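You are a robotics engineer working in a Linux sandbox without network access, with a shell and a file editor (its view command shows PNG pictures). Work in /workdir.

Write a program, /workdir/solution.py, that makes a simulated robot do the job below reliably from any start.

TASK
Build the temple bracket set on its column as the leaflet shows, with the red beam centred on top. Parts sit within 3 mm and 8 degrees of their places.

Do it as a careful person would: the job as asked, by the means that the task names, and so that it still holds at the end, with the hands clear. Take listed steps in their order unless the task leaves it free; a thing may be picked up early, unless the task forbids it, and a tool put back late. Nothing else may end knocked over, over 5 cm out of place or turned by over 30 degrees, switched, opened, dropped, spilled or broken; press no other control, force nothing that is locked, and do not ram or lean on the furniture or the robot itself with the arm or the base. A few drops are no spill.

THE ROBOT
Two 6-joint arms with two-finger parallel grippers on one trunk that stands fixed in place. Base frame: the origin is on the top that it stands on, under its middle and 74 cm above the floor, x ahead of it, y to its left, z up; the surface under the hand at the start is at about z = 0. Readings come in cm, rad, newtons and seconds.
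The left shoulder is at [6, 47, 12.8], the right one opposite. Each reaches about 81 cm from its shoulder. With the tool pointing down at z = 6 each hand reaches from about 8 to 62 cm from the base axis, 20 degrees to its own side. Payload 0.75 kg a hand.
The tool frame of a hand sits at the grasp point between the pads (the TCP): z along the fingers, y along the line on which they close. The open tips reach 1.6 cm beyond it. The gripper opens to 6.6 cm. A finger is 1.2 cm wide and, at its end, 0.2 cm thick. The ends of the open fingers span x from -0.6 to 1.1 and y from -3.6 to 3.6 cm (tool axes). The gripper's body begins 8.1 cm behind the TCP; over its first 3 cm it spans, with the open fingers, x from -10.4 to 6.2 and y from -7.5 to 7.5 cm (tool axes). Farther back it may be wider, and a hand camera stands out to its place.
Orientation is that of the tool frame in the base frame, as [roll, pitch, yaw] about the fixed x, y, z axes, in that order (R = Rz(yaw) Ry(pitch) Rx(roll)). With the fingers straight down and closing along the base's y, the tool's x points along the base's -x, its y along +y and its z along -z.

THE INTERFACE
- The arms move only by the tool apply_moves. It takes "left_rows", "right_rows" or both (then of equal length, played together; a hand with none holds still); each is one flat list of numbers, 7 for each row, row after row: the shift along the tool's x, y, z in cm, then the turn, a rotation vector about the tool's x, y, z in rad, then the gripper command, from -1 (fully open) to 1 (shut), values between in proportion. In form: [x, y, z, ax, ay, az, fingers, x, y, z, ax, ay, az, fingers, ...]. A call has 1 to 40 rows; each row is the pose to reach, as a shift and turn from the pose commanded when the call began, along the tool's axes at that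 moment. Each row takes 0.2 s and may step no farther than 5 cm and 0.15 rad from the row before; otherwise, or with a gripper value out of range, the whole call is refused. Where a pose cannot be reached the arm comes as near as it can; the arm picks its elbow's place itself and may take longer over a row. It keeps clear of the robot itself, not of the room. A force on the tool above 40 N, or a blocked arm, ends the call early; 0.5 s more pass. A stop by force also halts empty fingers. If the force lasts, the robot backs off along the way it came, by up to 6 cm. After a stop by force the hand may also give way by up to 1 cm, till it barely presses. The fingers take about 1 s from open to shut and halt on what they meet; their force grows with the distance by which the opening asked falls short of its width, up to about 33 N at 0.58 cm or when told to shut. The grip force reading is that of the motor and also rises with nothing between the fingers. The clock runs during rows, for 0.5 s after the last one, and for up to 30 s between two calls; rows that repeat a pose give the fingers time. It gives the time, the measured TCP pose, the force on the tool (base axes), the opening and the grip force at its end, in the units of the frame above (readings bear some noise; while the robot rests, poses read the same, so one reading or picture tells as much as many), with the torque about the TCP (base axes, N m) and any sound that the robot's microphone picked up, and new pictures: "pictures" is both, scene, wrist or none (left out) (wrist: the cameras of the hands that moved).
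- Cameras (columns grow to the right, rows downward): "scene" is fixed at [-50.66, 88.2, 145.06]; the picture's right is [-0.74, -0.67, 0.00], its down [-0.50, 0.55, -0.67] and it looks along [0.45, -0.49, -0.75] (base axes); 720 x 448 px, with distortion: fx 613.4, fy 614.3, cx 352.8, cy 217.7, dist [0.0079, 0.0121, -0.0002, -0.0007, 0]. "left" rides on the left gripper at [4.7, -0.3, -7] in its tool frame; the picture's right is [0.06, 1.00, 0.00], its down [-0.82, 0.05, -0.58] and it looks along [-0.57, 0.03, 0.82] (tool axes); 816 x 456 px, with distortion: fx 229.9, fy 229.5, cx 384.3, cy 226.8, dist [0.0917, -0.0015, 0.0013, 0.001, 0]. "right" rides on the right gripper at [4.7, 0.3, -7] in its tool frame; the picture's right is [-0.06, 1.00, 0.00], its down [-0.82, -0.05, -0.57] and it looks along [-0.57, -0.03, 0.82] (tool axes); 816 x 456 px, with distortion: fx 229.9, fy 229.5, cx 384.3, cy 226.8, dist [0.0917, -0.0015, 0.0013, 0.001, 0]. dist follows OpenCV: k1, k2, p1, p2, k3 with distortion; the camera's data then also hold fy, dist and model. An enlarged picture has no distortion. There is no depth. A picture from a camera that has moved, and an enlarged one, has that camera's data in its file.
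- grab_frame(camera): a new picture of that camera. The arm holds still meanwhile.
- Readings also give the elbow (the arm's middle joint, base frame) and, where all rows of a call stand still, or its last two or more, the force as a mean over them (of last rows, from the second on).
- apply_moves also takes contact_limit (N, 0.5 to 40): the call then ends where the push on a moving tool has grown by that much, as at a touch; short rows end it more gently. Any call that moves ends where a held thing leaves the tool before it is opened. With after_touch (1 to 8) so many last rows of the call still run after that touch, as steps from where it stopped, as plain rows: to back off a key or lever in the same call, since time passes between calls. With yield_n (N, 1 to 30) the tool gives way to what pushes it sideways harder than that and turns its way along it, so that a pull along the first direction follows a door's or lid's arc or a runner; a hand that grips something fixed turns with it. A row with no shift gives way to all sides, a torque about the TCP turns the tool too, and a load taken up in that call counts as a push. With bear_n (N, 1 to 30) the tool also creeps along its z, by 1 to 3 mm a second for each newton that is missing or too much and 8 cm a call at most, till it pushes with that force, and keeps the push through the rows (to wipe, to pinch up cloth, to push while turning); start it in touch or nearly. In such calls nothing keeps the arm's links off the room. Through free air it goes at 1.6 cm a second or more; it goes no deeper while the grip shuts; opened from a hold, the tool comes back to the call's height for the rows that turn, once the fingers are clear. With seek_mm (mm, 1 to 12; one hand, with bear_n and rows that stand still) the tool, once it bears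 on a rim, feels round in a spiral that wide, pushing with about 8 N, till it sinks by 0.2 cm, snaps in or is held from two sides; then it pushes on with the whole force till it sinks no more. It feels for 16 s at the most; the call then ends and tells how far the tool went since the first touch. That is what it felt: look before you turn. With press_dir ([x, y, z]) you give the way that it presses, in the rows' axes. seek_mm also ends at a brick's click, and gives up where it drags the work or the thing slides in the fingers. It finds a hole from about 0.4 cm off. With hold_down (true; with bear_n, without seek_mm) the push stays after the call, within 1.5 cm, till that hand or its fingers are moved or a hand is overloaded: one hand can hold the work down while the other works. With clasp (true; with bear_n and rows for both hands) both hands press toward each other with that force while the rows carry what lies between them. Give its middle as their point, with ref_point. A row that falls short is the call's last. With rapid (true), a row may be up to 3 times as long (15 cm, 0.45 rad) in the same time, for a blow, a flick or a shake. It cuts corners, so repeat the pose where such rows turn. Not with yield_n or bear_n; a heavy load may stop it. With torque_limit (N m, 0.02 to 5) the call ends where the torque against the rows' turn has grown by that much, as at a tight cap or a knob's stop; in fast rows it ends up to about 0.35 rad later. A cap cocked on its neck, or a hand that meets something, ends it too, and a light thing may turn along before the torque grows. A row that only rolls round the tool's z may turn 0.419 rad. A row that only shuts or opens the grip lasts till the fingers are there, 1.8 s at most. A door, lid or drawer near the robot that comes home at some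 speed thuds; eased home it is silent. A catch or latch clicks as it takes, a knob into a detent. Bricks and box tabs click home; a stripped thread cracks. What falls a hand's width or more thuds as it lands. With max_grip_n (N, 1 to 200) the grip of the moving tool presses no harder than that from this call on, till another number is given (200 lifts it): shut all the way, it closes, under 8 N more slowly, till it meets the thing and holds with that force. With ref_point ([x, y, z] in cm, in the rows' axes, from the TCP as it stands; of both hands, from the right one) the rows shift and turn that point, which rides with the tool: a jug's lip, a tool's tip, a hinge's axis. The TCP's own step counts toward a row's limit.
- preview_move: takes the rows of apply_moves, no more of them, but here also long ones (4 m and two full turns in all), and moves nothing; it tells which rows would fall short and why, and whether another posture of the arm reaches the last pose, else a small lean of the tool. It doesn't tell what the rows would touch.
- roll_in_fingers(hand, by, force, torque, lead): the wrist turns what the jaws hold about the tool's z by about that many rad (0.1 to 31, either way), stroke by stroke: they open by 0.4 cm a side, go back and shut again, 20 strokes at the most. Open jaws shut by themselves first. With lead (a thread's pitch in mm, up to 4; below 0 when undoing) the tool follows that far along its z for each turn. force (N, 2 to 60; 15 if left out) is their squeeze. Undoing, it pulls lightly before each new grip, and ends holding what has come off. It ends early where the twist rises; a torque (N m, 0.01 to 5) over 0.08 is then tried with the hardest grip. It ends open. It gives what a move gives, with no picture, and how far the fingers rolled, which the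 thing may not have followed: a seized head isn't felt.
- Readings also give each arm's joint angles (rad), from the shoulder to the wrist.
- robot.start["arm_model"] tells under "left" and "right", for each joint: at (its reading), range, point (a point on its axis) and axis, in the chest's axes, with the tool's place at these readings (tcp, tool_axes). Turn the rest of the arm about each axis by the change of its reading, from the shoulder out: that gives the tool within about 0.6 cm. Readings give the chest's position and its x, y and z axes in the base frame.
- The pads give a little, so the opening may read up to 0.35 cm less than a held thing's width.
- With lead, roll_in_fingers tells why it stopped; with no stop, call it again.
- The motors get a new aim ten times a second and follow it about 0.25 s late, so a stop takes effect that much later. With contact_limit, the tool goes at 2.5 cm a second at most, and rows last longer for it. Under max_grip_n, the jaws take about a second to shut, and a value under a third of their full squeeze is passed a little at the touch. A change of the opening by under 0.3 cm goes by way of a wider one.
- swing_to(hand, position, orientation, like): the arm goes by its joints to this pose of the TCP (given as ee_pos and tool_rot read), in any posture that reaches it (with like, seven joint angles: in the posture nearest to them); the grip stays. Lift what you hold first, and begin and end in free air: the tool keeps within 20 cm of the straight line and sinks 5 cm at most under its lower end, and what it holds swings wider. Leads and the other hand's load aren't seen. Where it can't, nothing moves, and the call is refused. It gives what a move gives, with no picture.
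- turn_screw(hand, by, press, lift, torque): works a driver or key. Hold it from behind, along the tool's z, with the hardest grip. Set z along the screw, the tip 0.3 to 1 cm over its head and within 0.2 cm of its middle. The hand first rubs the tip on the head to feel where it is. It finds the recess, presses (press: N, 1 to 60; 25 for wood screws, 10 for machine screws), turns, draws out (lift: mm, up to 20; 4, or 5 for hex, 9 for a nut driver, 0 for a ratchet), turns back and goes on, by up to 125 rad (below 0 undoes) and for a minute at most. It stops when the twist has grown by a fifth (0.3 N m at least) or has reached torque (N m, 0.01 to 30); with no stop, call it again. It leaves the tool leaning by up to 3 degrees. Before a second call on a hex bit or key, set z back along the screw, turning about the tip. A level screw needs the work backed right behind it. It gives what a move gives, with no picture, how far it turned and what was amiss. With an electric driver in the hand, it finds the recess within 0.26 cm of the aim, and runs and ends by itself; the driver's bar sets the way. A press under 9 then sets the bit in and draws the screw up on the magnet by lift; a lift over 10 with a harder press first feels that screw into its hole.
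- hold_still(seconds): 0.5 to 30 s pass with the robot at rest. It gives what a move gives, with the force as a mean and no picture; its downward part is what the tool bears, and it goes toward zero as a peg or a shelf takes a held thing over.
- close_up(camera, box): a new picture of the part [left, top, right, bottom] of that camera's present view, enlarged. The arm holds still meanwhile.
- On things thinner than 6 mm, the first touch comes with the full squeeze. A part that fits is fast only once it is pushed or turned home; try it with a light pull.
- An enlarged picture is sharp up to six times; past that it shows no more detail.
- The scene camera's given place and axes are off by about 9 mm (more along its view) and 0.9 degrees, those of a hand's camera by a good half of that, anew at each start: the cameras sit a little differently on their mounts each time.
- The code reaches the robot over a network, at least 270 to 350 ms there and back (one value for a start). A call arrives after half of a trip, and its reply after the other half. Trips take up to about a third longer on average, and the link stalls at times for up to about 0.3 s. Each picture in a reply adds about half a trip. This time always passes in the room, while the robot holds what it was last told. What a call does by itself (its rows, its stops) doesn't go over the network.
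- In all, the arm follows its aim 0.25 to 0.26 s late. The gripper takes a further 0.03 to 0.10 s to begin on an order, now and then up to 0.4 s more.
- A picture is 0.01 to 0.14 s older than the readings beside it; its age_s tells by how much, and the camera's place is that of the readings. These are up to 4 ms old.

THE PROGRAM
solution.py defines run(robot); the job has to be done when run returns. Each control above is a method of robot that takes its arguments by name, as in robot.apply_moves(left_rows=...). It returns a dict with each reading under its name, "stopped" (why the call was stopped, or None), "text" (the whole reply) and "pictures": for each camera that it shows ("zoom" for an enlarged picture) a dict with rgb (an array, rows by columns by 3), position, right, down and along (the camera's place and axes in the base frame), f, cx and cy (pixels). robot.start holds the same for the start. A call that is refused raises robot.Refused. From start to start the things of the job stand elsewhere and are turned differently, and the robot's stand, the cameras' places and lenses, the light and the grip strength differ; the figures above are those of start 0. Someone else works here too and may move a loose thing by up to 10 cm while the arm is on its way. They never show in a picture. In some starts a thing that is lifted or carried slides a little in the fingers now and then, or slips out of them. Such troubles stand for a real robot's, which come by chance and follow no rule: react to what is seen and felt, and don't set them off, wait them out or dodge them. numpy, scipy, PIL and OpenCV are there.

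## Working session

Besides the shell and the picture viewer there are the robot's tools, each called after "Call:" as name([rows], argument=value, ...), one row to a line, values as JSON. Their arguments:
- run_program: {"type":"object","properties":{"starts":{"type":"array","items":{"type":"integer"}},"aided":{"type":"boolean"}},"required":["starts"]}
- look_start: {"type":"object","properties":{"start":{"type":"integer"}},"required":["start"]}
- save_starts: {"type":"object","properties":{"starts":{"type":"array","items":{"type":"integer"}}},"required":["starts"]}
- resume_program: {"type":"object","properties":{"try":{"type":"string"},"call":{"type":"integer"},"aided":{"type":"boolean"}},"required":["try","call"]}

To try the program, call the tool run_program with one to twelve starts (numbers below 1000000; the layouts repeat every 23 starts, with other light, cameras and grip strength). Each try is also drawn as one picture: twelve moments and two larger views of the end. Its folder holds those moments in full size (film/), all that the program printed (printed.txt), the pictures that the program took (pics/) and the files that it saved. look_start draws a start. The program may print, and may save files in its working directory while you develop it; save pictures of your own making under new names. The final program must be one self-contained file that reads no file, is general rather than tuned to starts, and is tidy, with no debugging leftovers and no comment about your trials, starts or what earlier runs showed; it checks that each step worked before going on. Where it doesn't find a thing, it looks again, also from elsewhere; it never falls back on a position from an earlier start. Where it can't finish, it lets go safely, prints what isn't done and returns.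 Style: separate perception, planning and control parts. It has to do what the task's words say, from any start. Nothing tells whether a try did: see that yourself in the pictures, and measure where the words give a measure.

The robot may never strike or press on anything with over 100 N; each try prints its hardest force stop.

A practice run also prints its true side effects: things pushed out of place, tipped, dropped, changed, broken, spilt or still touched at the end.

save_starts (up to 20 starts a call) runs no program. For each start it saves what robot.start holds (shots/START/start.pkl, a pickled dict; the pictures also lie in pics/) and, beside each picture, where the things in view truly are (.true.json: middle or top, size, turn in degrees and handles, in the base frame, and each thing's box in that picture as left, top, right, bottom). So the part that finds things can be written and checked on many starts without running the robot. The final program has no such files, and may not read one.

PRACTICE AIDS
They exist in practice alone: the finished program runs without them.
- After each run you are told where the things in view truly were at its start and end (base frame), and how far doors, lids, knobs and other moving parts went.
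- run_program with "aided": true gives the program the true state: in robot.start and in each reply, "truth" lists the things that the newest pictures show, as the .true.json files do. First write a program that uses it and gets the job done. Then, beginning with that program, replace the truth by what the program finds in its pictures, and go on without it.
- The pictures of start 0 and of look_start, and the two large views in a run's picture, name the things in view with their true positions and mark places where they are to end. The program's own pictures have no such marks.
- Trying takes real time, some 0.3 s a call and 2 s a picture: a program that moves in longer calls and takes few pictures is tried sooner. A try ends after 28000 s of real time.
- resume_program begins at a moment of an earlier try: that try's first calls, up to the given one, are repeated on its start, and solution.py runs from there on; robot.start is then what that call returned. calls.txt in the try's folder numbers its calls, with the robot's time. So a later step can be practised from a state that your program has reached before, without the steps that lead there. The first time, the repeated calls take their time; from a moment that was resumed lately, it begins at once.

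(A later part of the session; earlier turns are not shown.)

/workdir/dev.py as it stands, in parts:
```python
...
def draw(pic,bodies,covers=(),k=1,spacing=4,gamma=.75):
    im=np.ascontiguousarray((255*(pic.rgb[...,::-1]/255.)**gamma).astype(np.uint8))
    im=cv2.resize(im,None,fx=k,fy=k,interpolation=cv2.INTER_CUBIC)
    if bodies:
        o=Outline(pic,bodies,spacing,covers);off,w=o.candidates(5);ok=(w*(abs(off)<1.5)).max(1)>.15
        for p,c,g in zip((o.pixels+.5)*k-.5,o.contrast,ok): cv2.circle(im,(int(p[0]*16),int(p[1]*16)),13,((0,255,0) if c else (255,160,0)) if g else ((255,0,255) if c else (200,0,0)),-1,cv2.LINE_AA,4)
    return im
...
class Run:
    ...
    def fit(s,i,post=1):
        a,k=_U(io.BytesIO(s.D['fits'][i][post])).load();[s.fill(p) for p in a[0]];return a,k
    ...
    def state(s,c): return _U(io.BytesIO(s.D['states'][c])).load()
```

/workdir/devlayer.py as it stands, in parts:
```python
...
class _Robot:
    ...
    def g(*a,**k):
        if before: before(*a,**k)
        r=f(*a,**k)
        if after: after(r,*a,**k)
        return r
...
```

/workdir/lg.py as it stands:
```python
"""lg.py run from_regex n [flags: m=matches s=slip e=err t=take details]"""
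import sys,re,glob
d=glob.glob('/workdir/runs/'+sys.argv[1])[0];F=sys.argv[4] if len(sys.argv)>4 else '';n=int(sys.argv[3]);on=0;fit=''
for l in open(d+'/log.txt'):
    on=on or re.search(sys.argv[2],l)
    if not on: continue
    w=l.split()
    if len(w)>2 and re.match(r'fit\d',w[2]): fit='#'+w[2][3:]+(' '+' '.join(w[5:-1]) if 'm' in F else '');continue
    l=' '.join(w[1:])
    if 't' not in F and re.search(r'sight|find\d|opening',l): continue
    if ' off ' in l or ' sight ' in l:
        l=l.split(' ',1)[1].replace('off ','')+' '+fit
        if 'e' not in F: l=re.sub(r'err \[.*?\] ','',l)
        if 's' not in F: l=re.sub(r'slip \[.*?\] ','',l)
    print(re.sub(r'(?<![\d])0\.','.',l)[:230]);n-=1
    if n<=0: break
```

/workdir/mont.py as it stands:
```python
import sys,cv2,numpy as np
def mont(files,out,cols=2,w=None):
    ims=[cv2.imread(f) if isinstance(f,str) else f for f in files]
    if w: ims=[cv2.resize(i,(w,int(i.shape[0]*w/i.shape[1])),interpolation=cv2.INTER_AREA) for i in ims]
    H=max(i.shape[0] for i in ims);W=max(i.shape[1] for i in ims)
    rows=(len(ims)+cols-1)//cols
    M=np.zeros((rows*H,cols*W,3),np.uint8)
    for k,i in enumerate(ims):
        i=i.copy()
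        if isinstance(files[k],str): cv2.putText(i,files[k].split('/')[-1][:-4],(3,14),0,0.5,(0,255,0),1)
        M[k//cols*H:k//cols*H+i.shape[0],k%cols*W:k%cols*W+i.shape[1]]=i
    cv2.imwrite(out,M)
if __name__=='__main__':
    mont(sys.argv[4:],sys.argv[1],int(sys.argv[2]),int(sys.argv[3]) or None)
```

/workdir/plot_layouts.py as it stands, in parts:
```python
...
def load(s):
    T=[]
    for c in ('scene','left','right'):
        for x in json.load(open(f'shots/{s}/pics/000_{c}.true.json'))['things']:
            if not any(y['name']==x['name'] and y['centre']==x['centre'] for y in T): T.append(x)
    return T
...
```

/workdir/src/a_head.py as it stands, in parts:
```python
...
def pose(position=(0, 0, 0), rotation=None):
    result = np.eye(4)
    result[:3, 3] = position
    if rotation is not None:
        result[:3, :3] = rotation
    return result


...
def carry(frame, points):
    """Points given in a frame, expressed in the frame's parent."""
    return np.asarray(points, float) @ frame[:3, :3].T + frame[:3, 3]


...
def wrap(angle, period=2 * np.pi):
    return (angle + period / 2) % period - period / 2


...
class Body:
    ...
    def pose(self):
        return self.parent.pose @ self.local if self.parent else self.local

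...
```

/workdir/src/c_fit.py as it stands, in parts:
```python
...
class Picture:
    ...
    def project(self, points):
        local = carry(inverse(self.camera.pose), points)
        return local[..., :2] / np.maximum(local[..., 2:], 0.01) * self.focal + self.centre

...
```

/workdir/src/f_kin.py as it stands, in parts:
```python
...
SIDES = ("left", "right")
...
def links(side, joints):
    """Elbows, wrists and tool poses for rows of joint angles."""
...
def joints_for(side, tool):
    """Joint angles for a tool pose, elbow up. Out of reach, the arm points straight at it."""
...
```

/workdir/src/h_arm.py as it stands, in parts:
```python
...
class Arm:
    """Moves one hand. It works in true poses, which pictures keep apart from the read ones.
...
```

View /workdir/v/a.png

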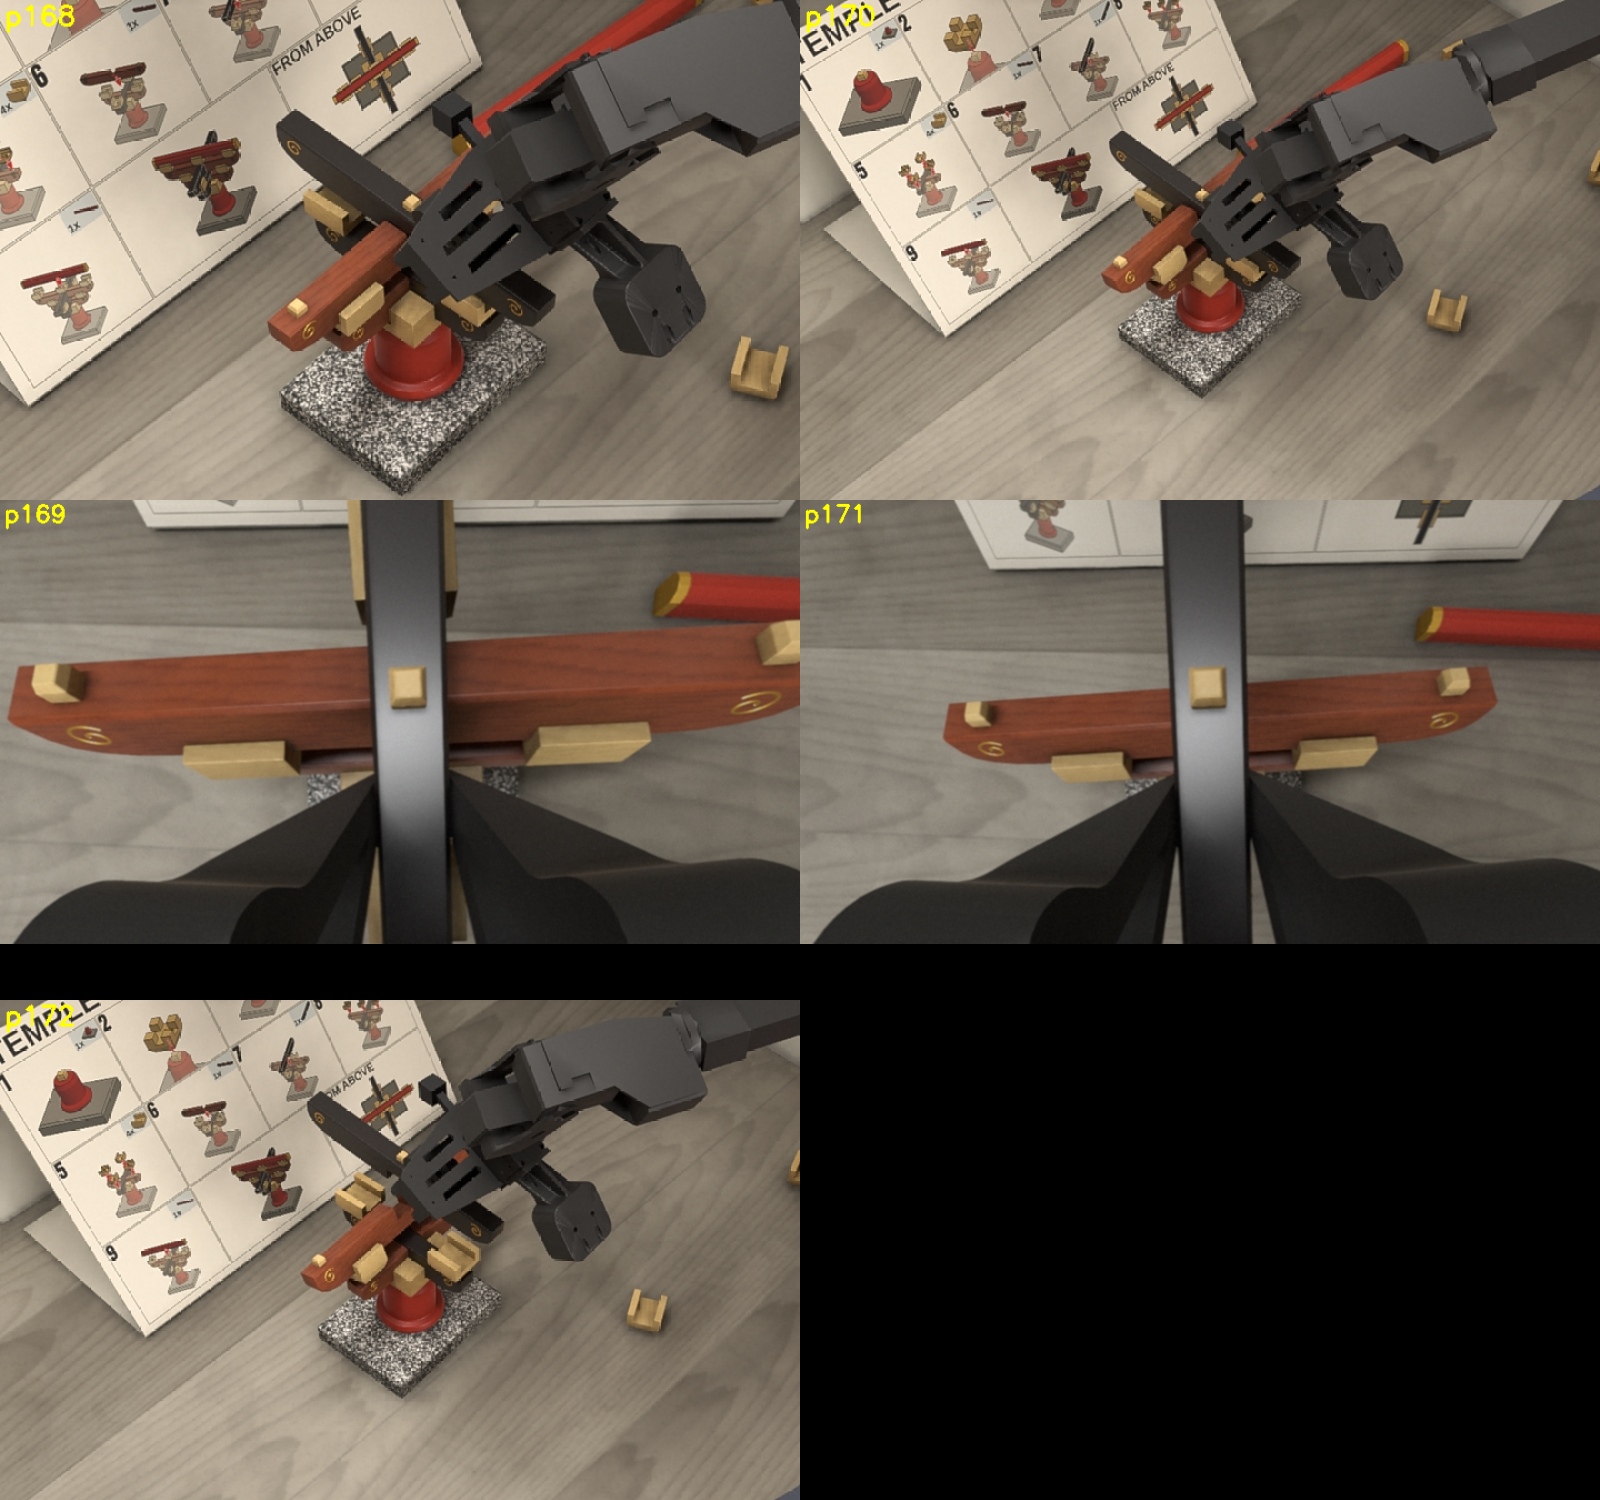

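```bash
cd /workdir && python3 lg.py 015_start8 "INSERT 3" 13;  python3 lg.py 015_start8 "INSERT 9" 90 | cut -c1-120
```

```text
c108 INSERT 3 left
[-.27 .16 5.35|-.1 4.1 .4] #63
[.47 .07 3.54|.3 4.3 -.1] #66
[.25 -.02 2.89|.1 5.9 .1] #69
[.46 .00 3.37|.5 5.1 -.1] #72
[.49 -.03 2.44|.2 5.2 .2] #77
[.53 .05 2.03|.7 5.5 -.1] #80
[.29 .08 1.56|1.1 5.3 .2] #83
[.25 .01 1.05|1.0 5.7 .2] #86
[.08 -.06 .61|.3 5.7 .3] #91
[-.13 -.09 .66|-2.0 2.4 -.1] #98
[-.12 .01 .27|-.6 .4 .1] #101
[-.07 -.06 .07|-.9 -.4 .2] #106
c329 INSERT 9 left
[.22 -.42 5.44|-.1 -2.8 .3] #230
[-.68 -.07 3.22|-.4 -3.5 .2] #233
[-.39 -.08 2.95|-.4 -3.9 .2] #236
[-.54 .00 1.85|-.2 -3.9 -.1] #239
[-.31 -.01 1.59|-.3 -4.3 -.3] #242
[-.23 .00 1.37|-.8 -4.4 .0] #245
[-.11 .02 1.40|-.9 -5.5 -.1] #248
[.01 .13 .71|.6 -4.4 .8] #255
[-.00 .12 .66|-.0 -3.4 1.7] #262
[-.01 .20 .64|-.2 -3.4 .6] #269
[-.24 .48 3.42|-.3 -2.8 1.8] #274
[-.51 .53 3.33|-.5 -4.0 .3] #279
[-.52 .40 2.77|-.8 -4.1 -.0] #286
[-.48 .33 2.28|-.8 -4.4 -.1] #289
[-.33 .13 1.55|-.4 -3.7 -.2] #292
[-.25 -.08 1.25|-1.2 -3.7 -.0] #295
[-.30 -.03 1.04|-1.5 -3.8 .2] #304
[-.04 .01 .85|.7 -12.8 .7] #313
[-.16 .04 1.21|1.1 -4.2 1.2] #322
[-.25 .10 .87|1.1 1.5 -.5] #331
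c390 SETBACK the long black arm and its seat do not show clearly
c393 INSERT 9 left
[-.09 .02 5.78|.1 -3.9 -.2] #335
c396 SETBACK the long black arm and its seat do not show clearly
c397 SETDOWN left
c404 TAKE left lba [23.1 17.4 . ] cost 2.1 lean 30 roll 0 at [-2.5 . 1.7] spot None
c414 INSERT 9 left
[.07 -.21 5.81|-.5 -3.8 -.3] #343
c417 SETBACK the long black arm and its seat do not show clearly
c418 INSERT 9 left
[-.02 .01 5.73|-.2 -4.3 -.0] #347
c421 SETBACK the long black arm and its seat do not show clearly
c422 SETDOWN left
c430 TAKE left lba [18.2 12.4 . ] cost 1.9 lean 20 roll 0 at [2.5 . 1.7] spot None
c440 INSERT 9 left
[-.02 -.02 5.67|.3 4.0 .1] #355
c443 SETBACK the long black arm and its seat do not show clearly
c444 INSERT 9 left
[.01 .05 5.72|.2 4.2 .0] #359
c447 SETBACK the long black arm and its seat do not show clearly
c448 SETDOWN left
c456 TAKE left lba [25.6 17.4 . ] cost 1.6 lean 20 roll 0 at [2.5 . 1.7] spot None
c466 INSERT 9 left
[2.21 .20 4.90|-.4 22.4 -.1] #373
[4.20 .88 -.11|1.5 -.2 .5] #376
c473 SETBACK the long black arm and its seat do not show clearly
c476 INSERT 9 left
[-.13 .12 5.75|.0 21.6 -.2] #382
c480 SETBACK the long black arm and its seat do not show clearly
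c481 SETDOWN left
c488 TAKE left lba [20.4 12.5 . ] cost 2.6 lean 20 roll 0 at [-2.5 . 1.7] spot None
c497 INSERT 9 left
[.28 .02 5.60|-1.3 .8 -.6] #392
[-.50 -.31 3.93|.6 -4.6 -.7] #395
[-.50 -.12 2.94|.4 -3.5 .1] #398
[-.44 -.10 2.05|.1 -2.6 -.2] #401
[-.34 -.01 1.45|.3 -3.2 .1] #406
[-.15 -.01 1.43|.2 -3.7 .1] #411
[-.25 .02 1.25|.4 -3.9 .3] #416
[.06 -.03 .78|.3 -4.2 -.1] #421
[-.02 .07 .23|-.2 -.8 -.0] #424
[.04 .03 .20|-.1 -.6 .7] #427
[.07 -.00 .09|-.6 -1.2 .3] #430
[.03 .00 .01|.3 -.1 .4] #433
c535 INSPECT 9 True [-.09 .01 .00|.0 .0 -.1]
c536 TAKE right sb [ 29. -41.3 -. ] cost 11.4 lean -30 roll 0 at [. . 1.6] spot None
c538 REPLY stopped in row 9 (right hand): the arm was blocked (upper arm on something outside); the commanded pose is no
c538 SETBACK the right arm was stopped: stopped in row 9 (right hand): the arm was blocked (upper arm on something outsi
c538 TAKE right sb [ 29. -41.3 -. ] cost 11.2 lean -30 roll 0 at [. . 1.6] spot None
c539 REPLY stopped in row 2 (right hand): the arm was blocked (upper arm on something outside); the commanded pose is no
c539 SETBACK the right arm was stopped: stopped in row 2 (right hand): the arm was blocked (upper arm on something outsi
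c539 TAKE right sb [ 29. -41.3 -. ] cost 11.2 lean -30 roll 0 at [. . 1.6] spot None
c540 REPLY stopped in row 2 (right hand): the arm was blocked; the commanded pose is now the measured one []
c540 SETBACK the right arm was stopped: stopped in row 2 (right hand): the arm was blocked; the commanded pose is now th
c540 TAKE right sb [ 29. -41.3 -. ] cost 12.1 lean -30 roll 0 at [. . 1.6] spot None
c541 REPLY stopped in row 2 (right hand): the arm was blocked (upper arm on something outside); the commanded pose is no
c541 SETBACK the right arm was stopped: stopped in row 2 (right hand): the arm was blocked (upper arm on something outsi
c541 TAKE right sb [ 47. -52.7 -. ] cost 11.9 lean -30 roll 0 at [. . 1.6] spot None
c551 INSERT 10 right
[.31 -.03 3.50|.5 -.4 .3] #438
[-.13 .32 1.81|.6 -.2 -.2] #440
[.01 -.02 1.16|-.1 -1.2 -.1] #442
[.00 .05 .11|.7 -2.1 -.3] #444
[-.04 .03 .01|-.2 .6 -.1] #447
c564 INSPECT 10 True [.02 -.12 .00|-.0 .0 .1]
c566 TAKE right sb [ 29. -41.3 -. ] cost 30.2 lean -10 roll 0 at [. . 1.6] spot [18. 2.5]
c576 SETDOWN right
c583 TAKE left sb [18.1 2.5 . ] cost 27.2 lean -40 roll 0 at [. . 1.] spot None
c594 INSERT 11 left
```

```bash
cd /workdir && export OMP_NUM_THREADS=1 OPENBLAS_NUM_THREADS=1 && cat > crop.py <<'E'
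"""crop.py run cols width items(fit numbers; suffix h = hand only, s = side only, r = raw): crops about the structure's top"""
from dev import *
R=Run(sys.argv[1]);ims=[]
for x in sys.argv[4:]:
    a,k=R.fit(int(x.rstrip('hsr')))
    for p in a[0]:
        sc=p.name=='scene'
        if ('h' in x and sc) or ('s' in x and not sc): continue
        im=draw(p,[] if 'r' in x else a[1],a[3] if len(a)>3 else (),spacing=7);h,w=im.shape[:2]
        if sc:
            c=p.project(carry(a[1][0].pose,[0,0,14])).astype(int);x0,y0=max(c[0]-200,0),max(c[1]-140,0);im=im[y0:y0+280,x0:x0+400].copy()
        else: im=im[:int(h*.75),int(w*.2):int(w*.8)].copy()
        cv2.putText(im,x,(4,22),0,.7,(0,255,255),2);ims.append(im)
mont(ims,'v/a.png',int(sys.argv[2]),int(sys.argv[3]) or None)
E
python3 crop.py 015_start8 4 400 245r 248r 255r 269r 274r 295r 304r 313r 322r 331r; python3 - <<'E'
from dev import *
R=Run('015_start8')
for c in (535,538,539,540,541):
    if c in R.D['states']:
        B=R.state(c);a=B.arms[1];print(c,a.joints,a.reading[:3,3],links('right',[a.joints])[:2], B.arms[0].reading[:3,3])
print([b.pose[:3,3] for b in B.bench.room])
E
```

```text
Traceback (most recent call last):
  File "<stdin>", line 5, in <module>
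  File "/workdir/dev.py", line 37, in state
    def state(s,c): return _U(io.BytesIO(s.D['states'][c])).load()
                           ~~~~~~~~~~~~~~~~~~~~~~~~~~~~~~~~~~~~~^^
  File "/workdir/dev.py", line 27, in find_class
    def find_class(s,m,n): return globals()[n] if n in globals() and not m.startswith(('numpy','scipy','builtins')) else super().find_class(m,n)
                                                                                                                         ~~~~~~~~~~~~~~~~~~^^^^^
AttributeError: Can't get attribute 'Refused' on <module '__main__' from '<stdin>'>
```

View /workdir/v/a.png

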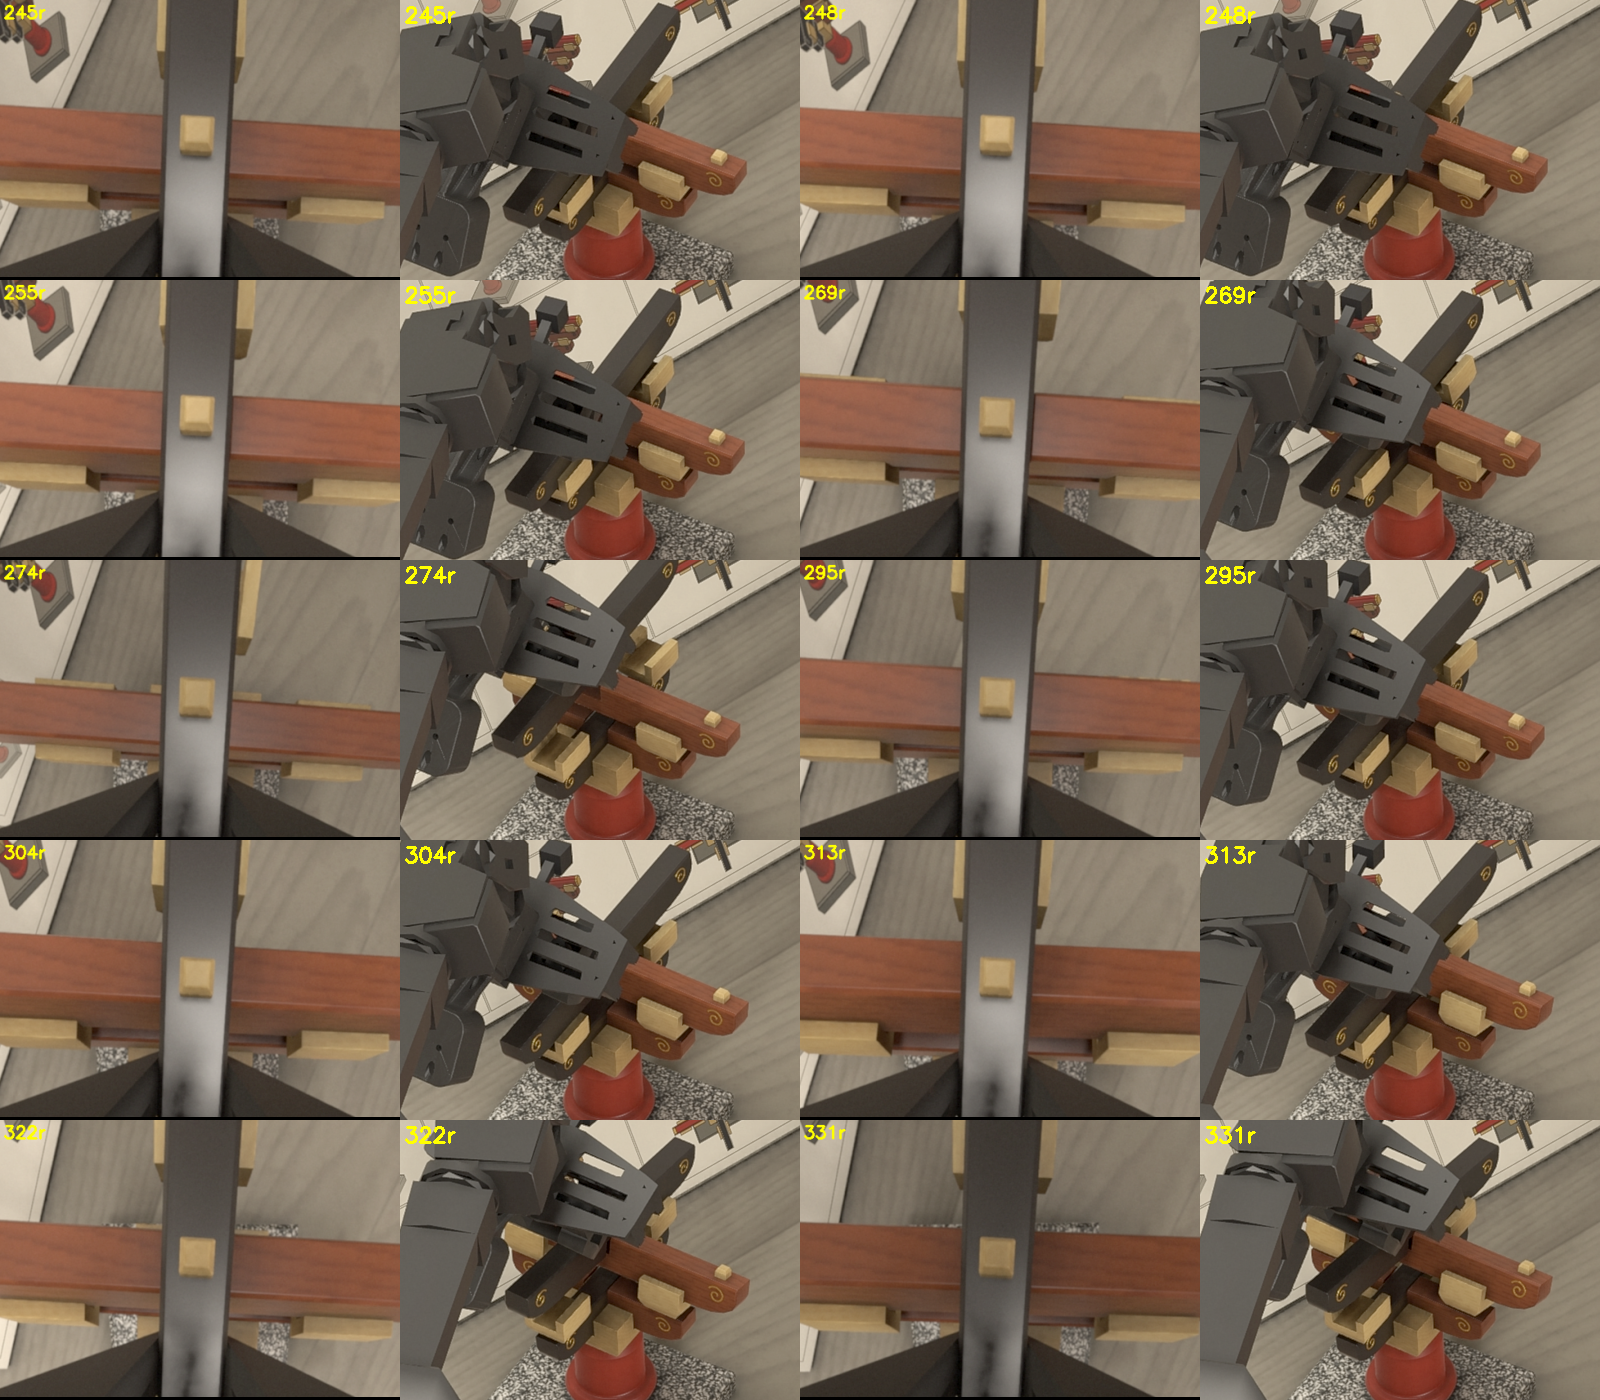

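```bash
cd /workdir && export OMP_NUM_THREADS=1 OPENBLAS_NUM_THREADS=1 && echo "class Refused(Exception): pass" >> dev.py && python3 - <<'E'
from dev import *
R=Run('015_start8')
for c in (535,538,539,540,541):
    if c in R.D['states']:
        B=R.state(c);a=B.arms[1];print(c,a.joints,a.reading[:3,3],links('right',[a.joints])[:2], B.arms[0].reading[:3,3])
print([b.pose[:3,3] for b in B.bench.room])
for m in R.D['moves']:
    if 533<=m['c']<=544: print(m['c'],m['side'],m['before'],m['after'])
E
sed -n '536,545p' runs/015_start8/calls.txt | cut -c1-200; ls runs/015_start8/film; python3 -c "
import pickle;s=pickle.load(open('/workdir/shots/8/start.pkl','rb'))
for j in s['arm_model']['right']['joints'] if 'joints' in s['arm_model']['right'] else s['arm_model']['right'].items(): print(j)"
```

```text
535 [ 0.24 -0.33  1.76 -0.04  1.72  0.16] [ 31.1  -41.86  27.36] (array([[  2.11, -47.93,  43.12]]), array([[ 31.  , -40.99,  47.31]])) [39.51  4.56 23.87]
538 [ 0.79 -0.39  2.42 -0.56  1.21  1.71] [ 27.28 -39.69  11.99] (array([[  1.91, -51.09,  42.83]]), array([[ 20.86, -32.15,  29.33]])) [33.36 44.66 26.36]
539 [ 0.79 -0.38  2.44 -0.57  1.19  1.76] [ 27.17 -39.79  11.54] (array([[  1.97, -51.08,  42.84]]), array([[ 20.61, -32.22,  28.82]])) [33.36 44.66 26.36]
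540 [ 0.81 -0.38  2.47 -0.59  1.17  1.83] [ 26.93 -39.75  10.8 ] (array([[  2.14, -51.06,  42.87]]), array([[ 20.09, -32.19,  27.97]])) [33.36 44.66 26.36]
541 [ 0.81 -0.38  2.48 -0.6   1.16  1.86] [ 27.01 -39.82  10.7 ] (array([[  2.14, -51.09,  42.86]]), array([[ 19.94, -32.24,  27.77]])) [33.36 44.66 26.36]
[array([ 44.5, -59.5,   0. ]), array([ 55.54, -11.5 ,   0.  ]), array([75.04,  0.  ,  0.  ])]
533 left [-0.85  0.44  1.06 -0.17  1.29 -2.84] [-0.84  0.41  1.01 -0.18  1.37 -2.84]
537 left [-0.84  0.41  1.01 -0.18  1.37 -2.84] [-0.07 -0.26  1.73 -0.02  1.7  -0.13]
542 right [ 0.81 -0.38  2.48 -0.6   1.16  1.86] [ 0.2   0.09  2.   -0.68  0.99  1.62]
544 right [ 0.17  0.17  1.99 -0.72  0.94  1.65] [ 0.14  0.25  1.97 -0.75  0.91  1.67]
536 915.2 s preview_move
537 919.2 s apply_moves
538 922.0 s apply_moves
539 923.6 s apply_moves
540 925.2 s apply_moves
541 927.3 s apply_moves
542 929.6 s apply_moves
543 929.9 s close_up
544 932.1 s apply_moves
545 932.4 s close_up
00_0s.png
01_42s.png
02_79s.png
03_134s.png
04_190s.png
05_263s.png
06_363s.png
07_507s.png
08_688s.png
09_859s.png
10_1004s.png
11_1128s.png
('at', [0.57858, -0.05812, 0.0, 1.47952, 0.00017, 1.72892, 0.57526])
('range', [[-3.05433, 3.05433], [-1.81514, 1.22173], [0.0, 0.0], [0.03491, 3.10669], [-3.05433, 3.05433], [-1.8326, 2.19911], [-3.05433, 3.05433]])
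('point', [[6.0, -47.0, -4.8], [6.0, -47.0, 0.0], [6.0, -47.0, 0.0], [9.52, -44.7, 30.3], [26.08, -33.89, 33.27], [34.36, -28.48, 34.76], [34.28, -28.53, 24.29]])
('axis', [[0.0, 0.0, 1.0], [-0.5468, 0.8373, 0.0], [0.0, 0.0, 0.0], [-0.5468, 0.8373, 0.0], [0.828, 0.5407, 0.1488], [-0.5468, 0.8373, 0.0002], [-0.0076, -0.0047, -1.0]])
('slides', [False, False, False, False, False, False, False])
('tcp', [34.21, -28.57, 14.79])
('tool_axes', [[-1.0, -0.0026, 0.0068], [-0.0026, 1.0, -0.0047], [-0.0068, -0.0047, -1.0]])
```

View /workdir/shots/8/pics/000_scene.png

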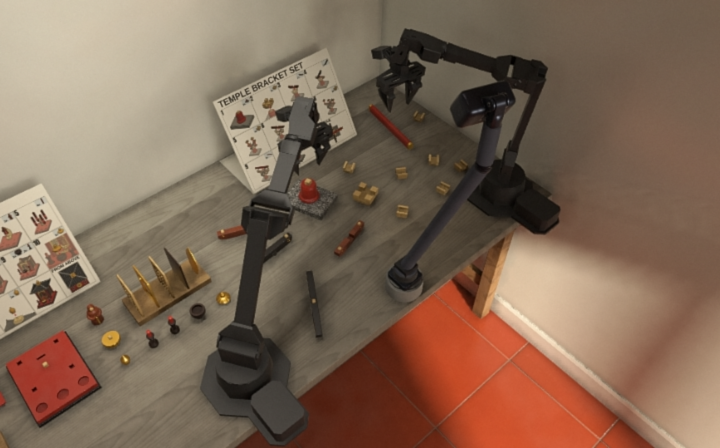

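```bash
cd /workdir && n=$(grep -B60 SETBACK runs/015_start20/log.txt | grep INSERT | tail -1 | awk '{print $2}'); python3 lg.py 015_start20 "$n INSERT" 22 s; python3 lg.py 015_start20 "INSERT 13" 16; python3 lg.py 015_start8 "INSERT 13" 16;  python3 lg.py 015_start3 "INSERT 8" 14
```

```text
c145 INSERT 4 right
[-.77 -.26 3.63|.6 .8 -.2] slip [.17 .02 .12|-.6 .8 .2] #100
[.13 -.12 2.13|-.4 -.4 -.1] slip [.17 .02 .12|-.6 .9 .1] #102
[-.09 .08 .80|.5 2.1 .4] slip [.16 .01 .13|-.6 .7 .1] #104
[.22 -.11 .76|.1 1.2 .5] slip [.16 .02 .13|-.6 .6 .2] #106
[.24 .22 .84|.1 1.2 -.4] slip [.16 .01 .14|-.5 .6 .2] #108
[-.00 .14 .94|.3 1.9 .1] slip [.16 .02 .13|-.6 .7 .1] #110
[.12 .01 .98|.1 1.4 -.3] slip [.16 .01 .14|-.5 .7 .2] #112
[.09 -.08 .97|.3 1.4 .9] slip [.16 .01 .13|-.6 .7 .1] #114
[-.15 .25 .49|.4 2.9 -.2] slip [.17 .02 .11|-.6 .8 -.0] #116
[.18 .04 .21|.5 3.0 -.6] slip [.17 .02 .12|-.7 .6 .1] #118
[.67 -.04 .39|-.9 7.9 -1.3] #123
c170 SETBACK the small block does not sit right
c170 TAKE right sb [ 30.2 -16. 12.8] cost .0 lean -10 roll 0 at [. . 1.6] spot None
[.36 .02 .41|.2 23.0 -1.1] #128
[.32 .04 .42|.6 23.3 -1.2] #131
[.31 .02 .42|.5 24.7 -1.2] #134
c183 INSERT 4 right
[.22 .08 3.75|.4 -.9 .1] slip [-.10 .01 .01|-.5 -.9 .0] #136
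[.09 .00 1.90|-.5 -.2 .2] slip [-.08 .02 -.02|-.6 -.8 -.1] #138
[-.16 -.01 .91|.5 1.7 -.4] slip [-.02 .03 .19|-.7 -.4 .1] #140
[.08 -.12 .87|.1 1.1 -.2] slip [-.03 .03 .20|-.7 -.5 .1] #142
c505 INSERT 13 right
[.07 .02 4.58|-.9 .3 -.7] #359
[-.14 .18 2.10|.4 .4 -.0] #362
[-.12 -.07 1.58|-.0 .3 -.0] #365
[-.09 .05 1.34|-.0 .1 .0] #368
[-.01 .05 1.34|-.1 .2 .2] #371
[-.08 -.03 .75|1.3 .2 -.1] #374
[-.03 -.03 .53|.3 .2 -.0] #377
[-.09 -.02 .15|.7 .3 -.0] #380
[.06 -.03 .16|.0 -.1 -.2] #383
[-.03 -.07 .19|-.1 .3 -.1] #386
[-.03 -.05 .00|-.9 .1 -.0] #389
c540 INSPECT 13 True [-.04 .01 -.01|.0 -.0 -.0]
c541 END cpu 87
c654 INSERT 13 right
[-.28 .10 4.15|.1 .2 .0] #498
[-.11 .06 2.20|.0 .4 -.3] #501
[.05 -.07 1.27|-.3 -.1 .0] #504
[-.07 .09 1.37|.2 .2 -.1] #507
[.06 -.04 1.28|-.3 -.1 -.0] #510
[-.02 .01 .78|.0 .3 -.1] #513
[.00 .04 .41|-.2 .2 -.2] #516
[-.05 .02 .08|.5 .1 .0] #519
[.03 -.06 .08|.5 -.1 .1] #522
[-.02 -.05 -.01|-.2 -.2 -.1] #525
c686 INSPECT 13 True [.05 -.04 .01|-.0 -.0 -.4]
c687 END cpu 284
c307 INSERT 8 left
[-.13 -.18 4.02|.2 .2 .1] #219
[.13 -.10 1.95|-.2 .6 .3] #222
[-.01 .13 1.34|.4 .8 -.1] #225
[.02 -.10 1.36|-.3 .7 -.1] #230
[.02 .13 1.42|.6 .8 -.1] #233
[.13 -.04 1.48|.1 .3 -.1] #236
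[-.02 -.09 1.36|-.0 .7 -.1] #241
[-.22 -.06 .22|-.0 1.2 .2] #246
[-.16 -.03 .21|.9 1.1 -.2] #249
[-.07 -.01 .18|1.0 .7 .1] #252
[-.04 -.04 .01|-.1 -.1 .2] #255
c342 INSPECT 8 True [.02 .05 .00|-.0 -.0 .5]
c342 TAKE right lba [47.9 -1.4 -. ] cost 8.9 lean 30 roll 10 at [-2.5 . 1.7] spot None
```

```bash
cd /workdir && export OMP_NUM_THREADS=1 OPENBLAS_NUM_THREADS=1 && cat > t_band.py <<'E'
from dev import *
np.set_printoptions(precision=1)
for d in sorted(sum((glob.glob('runs/'+a+'*') for a in sys.argv[1:]),[])):
    M=pickle.load(open(d+'/dev.pkl','rb'))['moves']
    for side in SIDES:
        N=[m for m in M if m['nudge'] and m['side']==side]
        if len(N)<12: continue
        W=np.array([m['way'] for m in N]);S=1000*np.array([m['cmd']-m['after']-m['lead'] for m in N]);Mv=1000*np.array([m['after']-m['before'] for m in N])
        f=lambda g:np.array([g(j) for j in range(6)])
        print(d[5:],side[0],len(N),'short',f(lambda j:np.mean((S*W)[W[:,j]!=0,j])),'sd',f(lambda j:np.std((S*W)[W[:,j]!=0,j])),'idle',f(lambda j:np.sqrt(np.mean(np.r_[0,Mv[W[:,j]==0,j]]**2))))
E
python3 t_band.py 012 015; python3 - <<'E'
from dev import *
np.set_printoptions(precision=0)
for m in Run('015_start20').D['moves']:
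    if 146<=m['c']<=166: print(m['c'],'want',1000*(m['cmd']-m['lead']-m['before']),'got',1000*(m['after']-m['before']),'lag',1000*(m['cmd']-m['after']))
E
```

```text
012_start0 l 50 short [ nan  1.7 -0.7 -0.2 -2.4 -0.9] sd [nan 3.  5.8 3.6 5.7 3.9] idle [0.8 1.8 3.7 2.1 3.5 1.6]
012_start0 r 55 short [-1.5  0.   1.2 -1.5 -0.4  0.5] sd [2.7 3.  3.2 3.6 3.2 3.6] idle [0.8 1.1 1.8 2.4 2.5 1.5]
012_start13 l 21 short [ 2.2 -1.4 -2.  -0.3 -1.5  0.2] sd [1.3 5.1 7.9 2.4 5.1 3.7] idle [0.7 2.6 5.9 2.1 6.1 2.2]
012_start13 r 106 short [ 0.3  2.3  2.8 -0.4  1.  -0.3] sd [2.3 3.5 4.7 2.8 3.6 4.7] idle [1.3 1.3 2.1 1.6 2.9 2.4]
012_start19 r 60 short [-0.4  1.2 -1.5 -1.8 -1.4  0.7] sd [1.7 3.6 3.2 3.6 2.9 3.9] idle [0.8 1.3 2.  1.4 2.9 2.4]
012_start20 r 121 short [ 0.7  2.8  2.2 -0.9 -0.3  0.3] sd [1.8 4.8 3.7 3.3 4.  3.9] idle [1.  2.  2.3 1.5 2.9 1.9]
012_start3 l 24 short [ 0.4  1.8  1.7 -1.9  1.2  2.4] sd [3.8 4.2 5.7 5.1 4.2 4.7] idle [0.7 1.1 2.7 2.1 3.1 2. ]
012_start3 r 63 short [13.3 18.2 30.6 -0.1 44.2  7.7] sd [ 6.4 42.7 42.2  2.4 82.3 21.1] idle [0.8 1.  3.8 2.1 3.7 2.3]
012_start8 l 69 short [ 2.5  3.5 -0.7 -1.3  0.3  0.8] sd [0.  5.5 8.7 2.9 4.7 2.1] idle [0.9 3.9 4.9 1.8 4.3 1.2]
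012_start8 r 22 short [ nan  0.8  0.3 -0.7 -0.  -0.3] sd [nan 4.8 6.  2.6 3.9 3.9] idle [0.9 2.  3.1 2.7 4.8 2.4]
015_start20 r 105 short [ 0.6  2.   0.5 -1.5  0.1  0.6] sd [2.9 3.8 7.  3.2 4.8 3.6] idle [1.  1.2 2.4 1.7 3.4 1.8]
015_start3 l 18 short [ 0.1 -0.  -0.6 -0.1 -0.8  0.9] sd [0.  3.1 6.3 2.1 3.3 2. ] idle [0.8 1.1 2.1 1.9 1.7 1.3]
015_start3 r 49 short [ 0.6 -0.4 -0.7 -0.4 -1.1  0.6] sd [2.  3.3 9.  3.3 4.5 4.5] idle [1.  1.2 2.6 2.6 2.4 2.4]
015_start8 l 47 short [-0.   1.8  1.2 -1.2  0.3  1.1] sd [2.9 3.4 5.8 3.6 4.5 4.1] idle [0.8 1.3 3.1 2.5 2.8 1.3]
015_start8 r 55 short [-1.   1.  -2.1  0.  -0.6  1.1] sd [1.3 3.1 6.  3.2 4.1 3.8] idle [0.9 1.7 2.7 2.6 2.5 3.1]
146 want [  6. -28. 118.  -0. -84. -33.] got [ -3. -36. 124.  -1. -84. -40.] lag [ 11. -21.   0.   4.  -7.   2.]
148 want [ 16.  17.  43.  -6. -77.  12.] got [ 15.  11.  43.  -7. -76.  13.] lag [ 9. 13.  3.  0. -7.  5.]
150 want [ 2. 30. -0.  0. 10.  0.] got [ 5. 30.  2. -2.  9.  0.] lag [ 5. 11. -6.  6.  3.  2.]
152 want [-1. -4. -0.  0. -5.  5.] got [  1.   2.  -0.  -1. -11.   6.] lag [ -0. -28.  -4.   5.  -0.   4.]
154 want [ 1. -5.  0. -0. 10. 10.] got [ 5. -2. -0.  0.  3. 14.] lag [  2. -26.  -4.   4.  12.   0.]
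156 want [ -7.  -3.  -0.   0.   7. -14.] got [ -2.  -1.   0.  -1.  10. -11.] lag [ -5. -26.  -5.   5.   3.  -5.]
158 want [-3. -0.  0.  0. -2.  0.] got [-3. -1. -0.  2. -8. -3.] lag [-2. -7. -4.  2.  2.  3.]
160 want [-1. -0. -0. -0.  5. -7.] got [-2. -0.  0.  1.  1. -9.] lag [-1. -8. -4.  3. 11. -1.]
162 want [ 1. 18. -0.  0.  5. 16.] got [ 7. 12.  0. -4. 10. 22.] lag [-2. 14. -5.  8.  4. -3.]
164 want [-5.  9. -0. -0. -9. -9.] got [-4. 14. -7. -0.  1. -6.] lag [ -4.   5.   2.   4. -13.  -8.]
numpy/_core/fromnumeric.py:3860: RuntimeWarning: Mean of empty slice.
  return _methods._mean(a, axis=axis, dtype=dtype,
numpy/_core/_methods.py:144: RuntimeWarning: invalid value encountered in scalar divide
  ret = ret.dtype.type(ret / rcount)
numpy/_core/_methods.py:222: RuntimeWarning: Degrees of freedom <= 0 for slice
  ret = _var(a, axis=axis, dtype=dtype, out=out, ddof=ddof,
numpy/_core/_methods.py:180: RuntimeWarning: invalid value encountered in divide
  arrmean = um.true_divide(arrmean, div, out=arrmean,
numpy/_core/_methods.py:214: RuntimeWarning: invalid value encountered in scalar divide
  ret = ret.dtype.type(ret / rcount)
```

```bash
cd /workdir && export OMP_NUM_THREADS=1 OPENBLAS_NUM_THREADS=1 && python3 - <<'E'
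from dev import *
np.set_printoptions(precision=1)
class Fake:
    def __init__(s,n): s.start=pickle.load(open(f'shots/{n}/start.pkl','rb'))
D=[]
for n in range(20):
    r=Fake(n)
    for side in SIDES:
        a=Arm(r,side);j=np.delete(r.start[side+'_joint angles'],2);D.append(1000*(a.joints-j))
print(r.start['right_joint angles'],r.start['right_ee_pos'],r.start['right_tool_rot'],r.start['right_elbow'])
D=np.array(D);print(D.mean(0),D.std(0))
E
cat exp/e3.py | head -40; ls *.pkl; ls runs/004_start6 runs/003_start6
```

```text
[0.628, -0.216, 0.0, 1.482, 0.0, 1.885, 0.625] [28.46, -30.67, 32.43] [-3.136, -0.007, -3.138] [5.5, -47.41, 43.41]
[-310.7    0.     0.     0.2   -0.7 -308.9] [743.1   1.7   3.1   2.1   2.1 742.3]
def run(robot):
    t0=time.time()
    R=Arm(robot,'right');L=Arm(robot,'left');arms={'right':R,'left':L}
    truth=robot.start['truth']
    def find(n,k=0): return [t for t in truth if t['name']==n][k]
    def show(A,B,name,yaw,z,sg,k,views):
        s=find(name)['centre'];y=np.radians(yaw)
        A.go(pose(Rz(y)@DOWN,[s[0],s[1],14]))
        A.go(pose(Rz(y)@DOWN,[s[0],s[1],8]))
        off=np.array([s[0],s[1],8])-A.T[:3,3]
        zoom_at(robot,A.side,s,2,arms,'pre')
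        P=pose(Rz(y)@DOWN,np.array([s[0],s[1],z])+off)
        A.go(P,v=1,hold=1)
        r=A.fingers(0,1,max_grip_n=15);print(name,r[A.side+'_opening'],A.T[:3,3])
        zoom(robot,A.side,[180,60,588,288],'grip')
        A.go(pose(Rz(y)@DOWN,[s[0],s[1],16]))
        zoom(robot,A.side,[180,60,588,288],'lift')
        for a,t in views:
            A.go(pose(Rz(-sg*1.57)@Ry(-t)@Rz(sg*a)@DOWN,[30,sg*6,19]),hold=1)
            zoom_at(robot,B.side,A.T[:3,3]+A.T[:3,2],k,arms,name)
        A.go(pose(Rz(y)@DOWN,[s[0],s[1],14]));A.go(P,v=2);A.fingers(6.6);A.go(pose(Rz(y)@DOWN,[s[0],s[1],14]))
    R.go(pose(Rz(1.57)@Ry(-0.9)@DOWN,[30,-11,17]))
    show(L,R,'short reddish arm',-80,2.6,1,3.6,[(1.57,0),(1.57,0.8)])
    show(L,R,'short black arm',-63,2.6,1,3.6,[(1.57,0),(1.57,0.8),(0.5,0.3)])
    show(L,R,'large bearing block',-63,3.0,1,5,[(0,0),(0,1.0)])
    R.go(pose(DOWN,[30,-35,20]))
    L.go(pose(Rz(-1.57)@Ry(-0.9)@DOWN,[30,13,17]))
    show(R,L,'eave beam',93,2.5,-1,2.4,[(1.57,0),(1.57,0.8)])
    save()
    print(time.time()-t0)
rooms.pkl
rows.pkl
runs/003_start6:
calls.txt
film
film.png
pics
printed.txt
solution.py

runs/004_start6:
calls.txt
data.pkl
film
film.png
pics
printed.txt
solution.py
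```

```bash
cd /workdir && export OMP_NUM_THREADS=1 OPENBLAS_NUM_THREADS=1 && python3 - <<'E'
from dev import *
np.set_printoptions(precision=1)
J=[];Q=[];C=[]
for n in range(23):
    s=pickle.load(open(f'shots/{n}/start.pkl','rb'))
    for side in SIDES:
        j=np.delete(s[side+'_joint angles'],2);J.append(j)
        Q.append(joints_for(side,pose(s[side+'_ee_pos'],Rotation.from_euler('xyz',s[side+'_tool_rot']).as_matrix())))
        C.append(np.delete(s['arm_model'][side]['at'],2))
J,Q,C=map(np.array,(J,Q,C))
print('roll sd: joints',1000*J[:,3].std(),'pose',1000*Q[:,3].std(),'model',1000*C[:,3].std())
print('J-C',1000*(J-C).std(0),'Q-C',1000*wrap(Q-C).std(0))
print('sum',1000*(J[:,1]+J[:,2]+J[:,4]).std(),1000*(Q[:,1]+Q[:,2]+Q[:,4]).std())
for f in ['runs/004_start6/data.pkl','runs/005_start7/data.pkl','runs/006_start7/data.pkl']:
  try:
    d=pickle.load(open(f,'rb'));print(type(d),len(d));print(str(d[3] if isinstance(d,list) else d.keys())[:900])
  except Exception as e: print(e)
E
```

```text
roll sd: joints 1.528710738412971 pose 1.5047670017945078 model 1.3752866173176983
J-C [0.6 0.6 0.6 0.5 0.6 0.6] Q-C [700.6   1.5   2.9   2.    1.8 700.1]
sum 2.6813258859407973 2.7380461549613715
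<class 'dict'> 2
dict_keys(['log', 'pics'])
<class 'dict'> 2
dict_keys(['log', 'pics'])
<class 'dict'> 2
dict_keys(['log', 'pics'])
```

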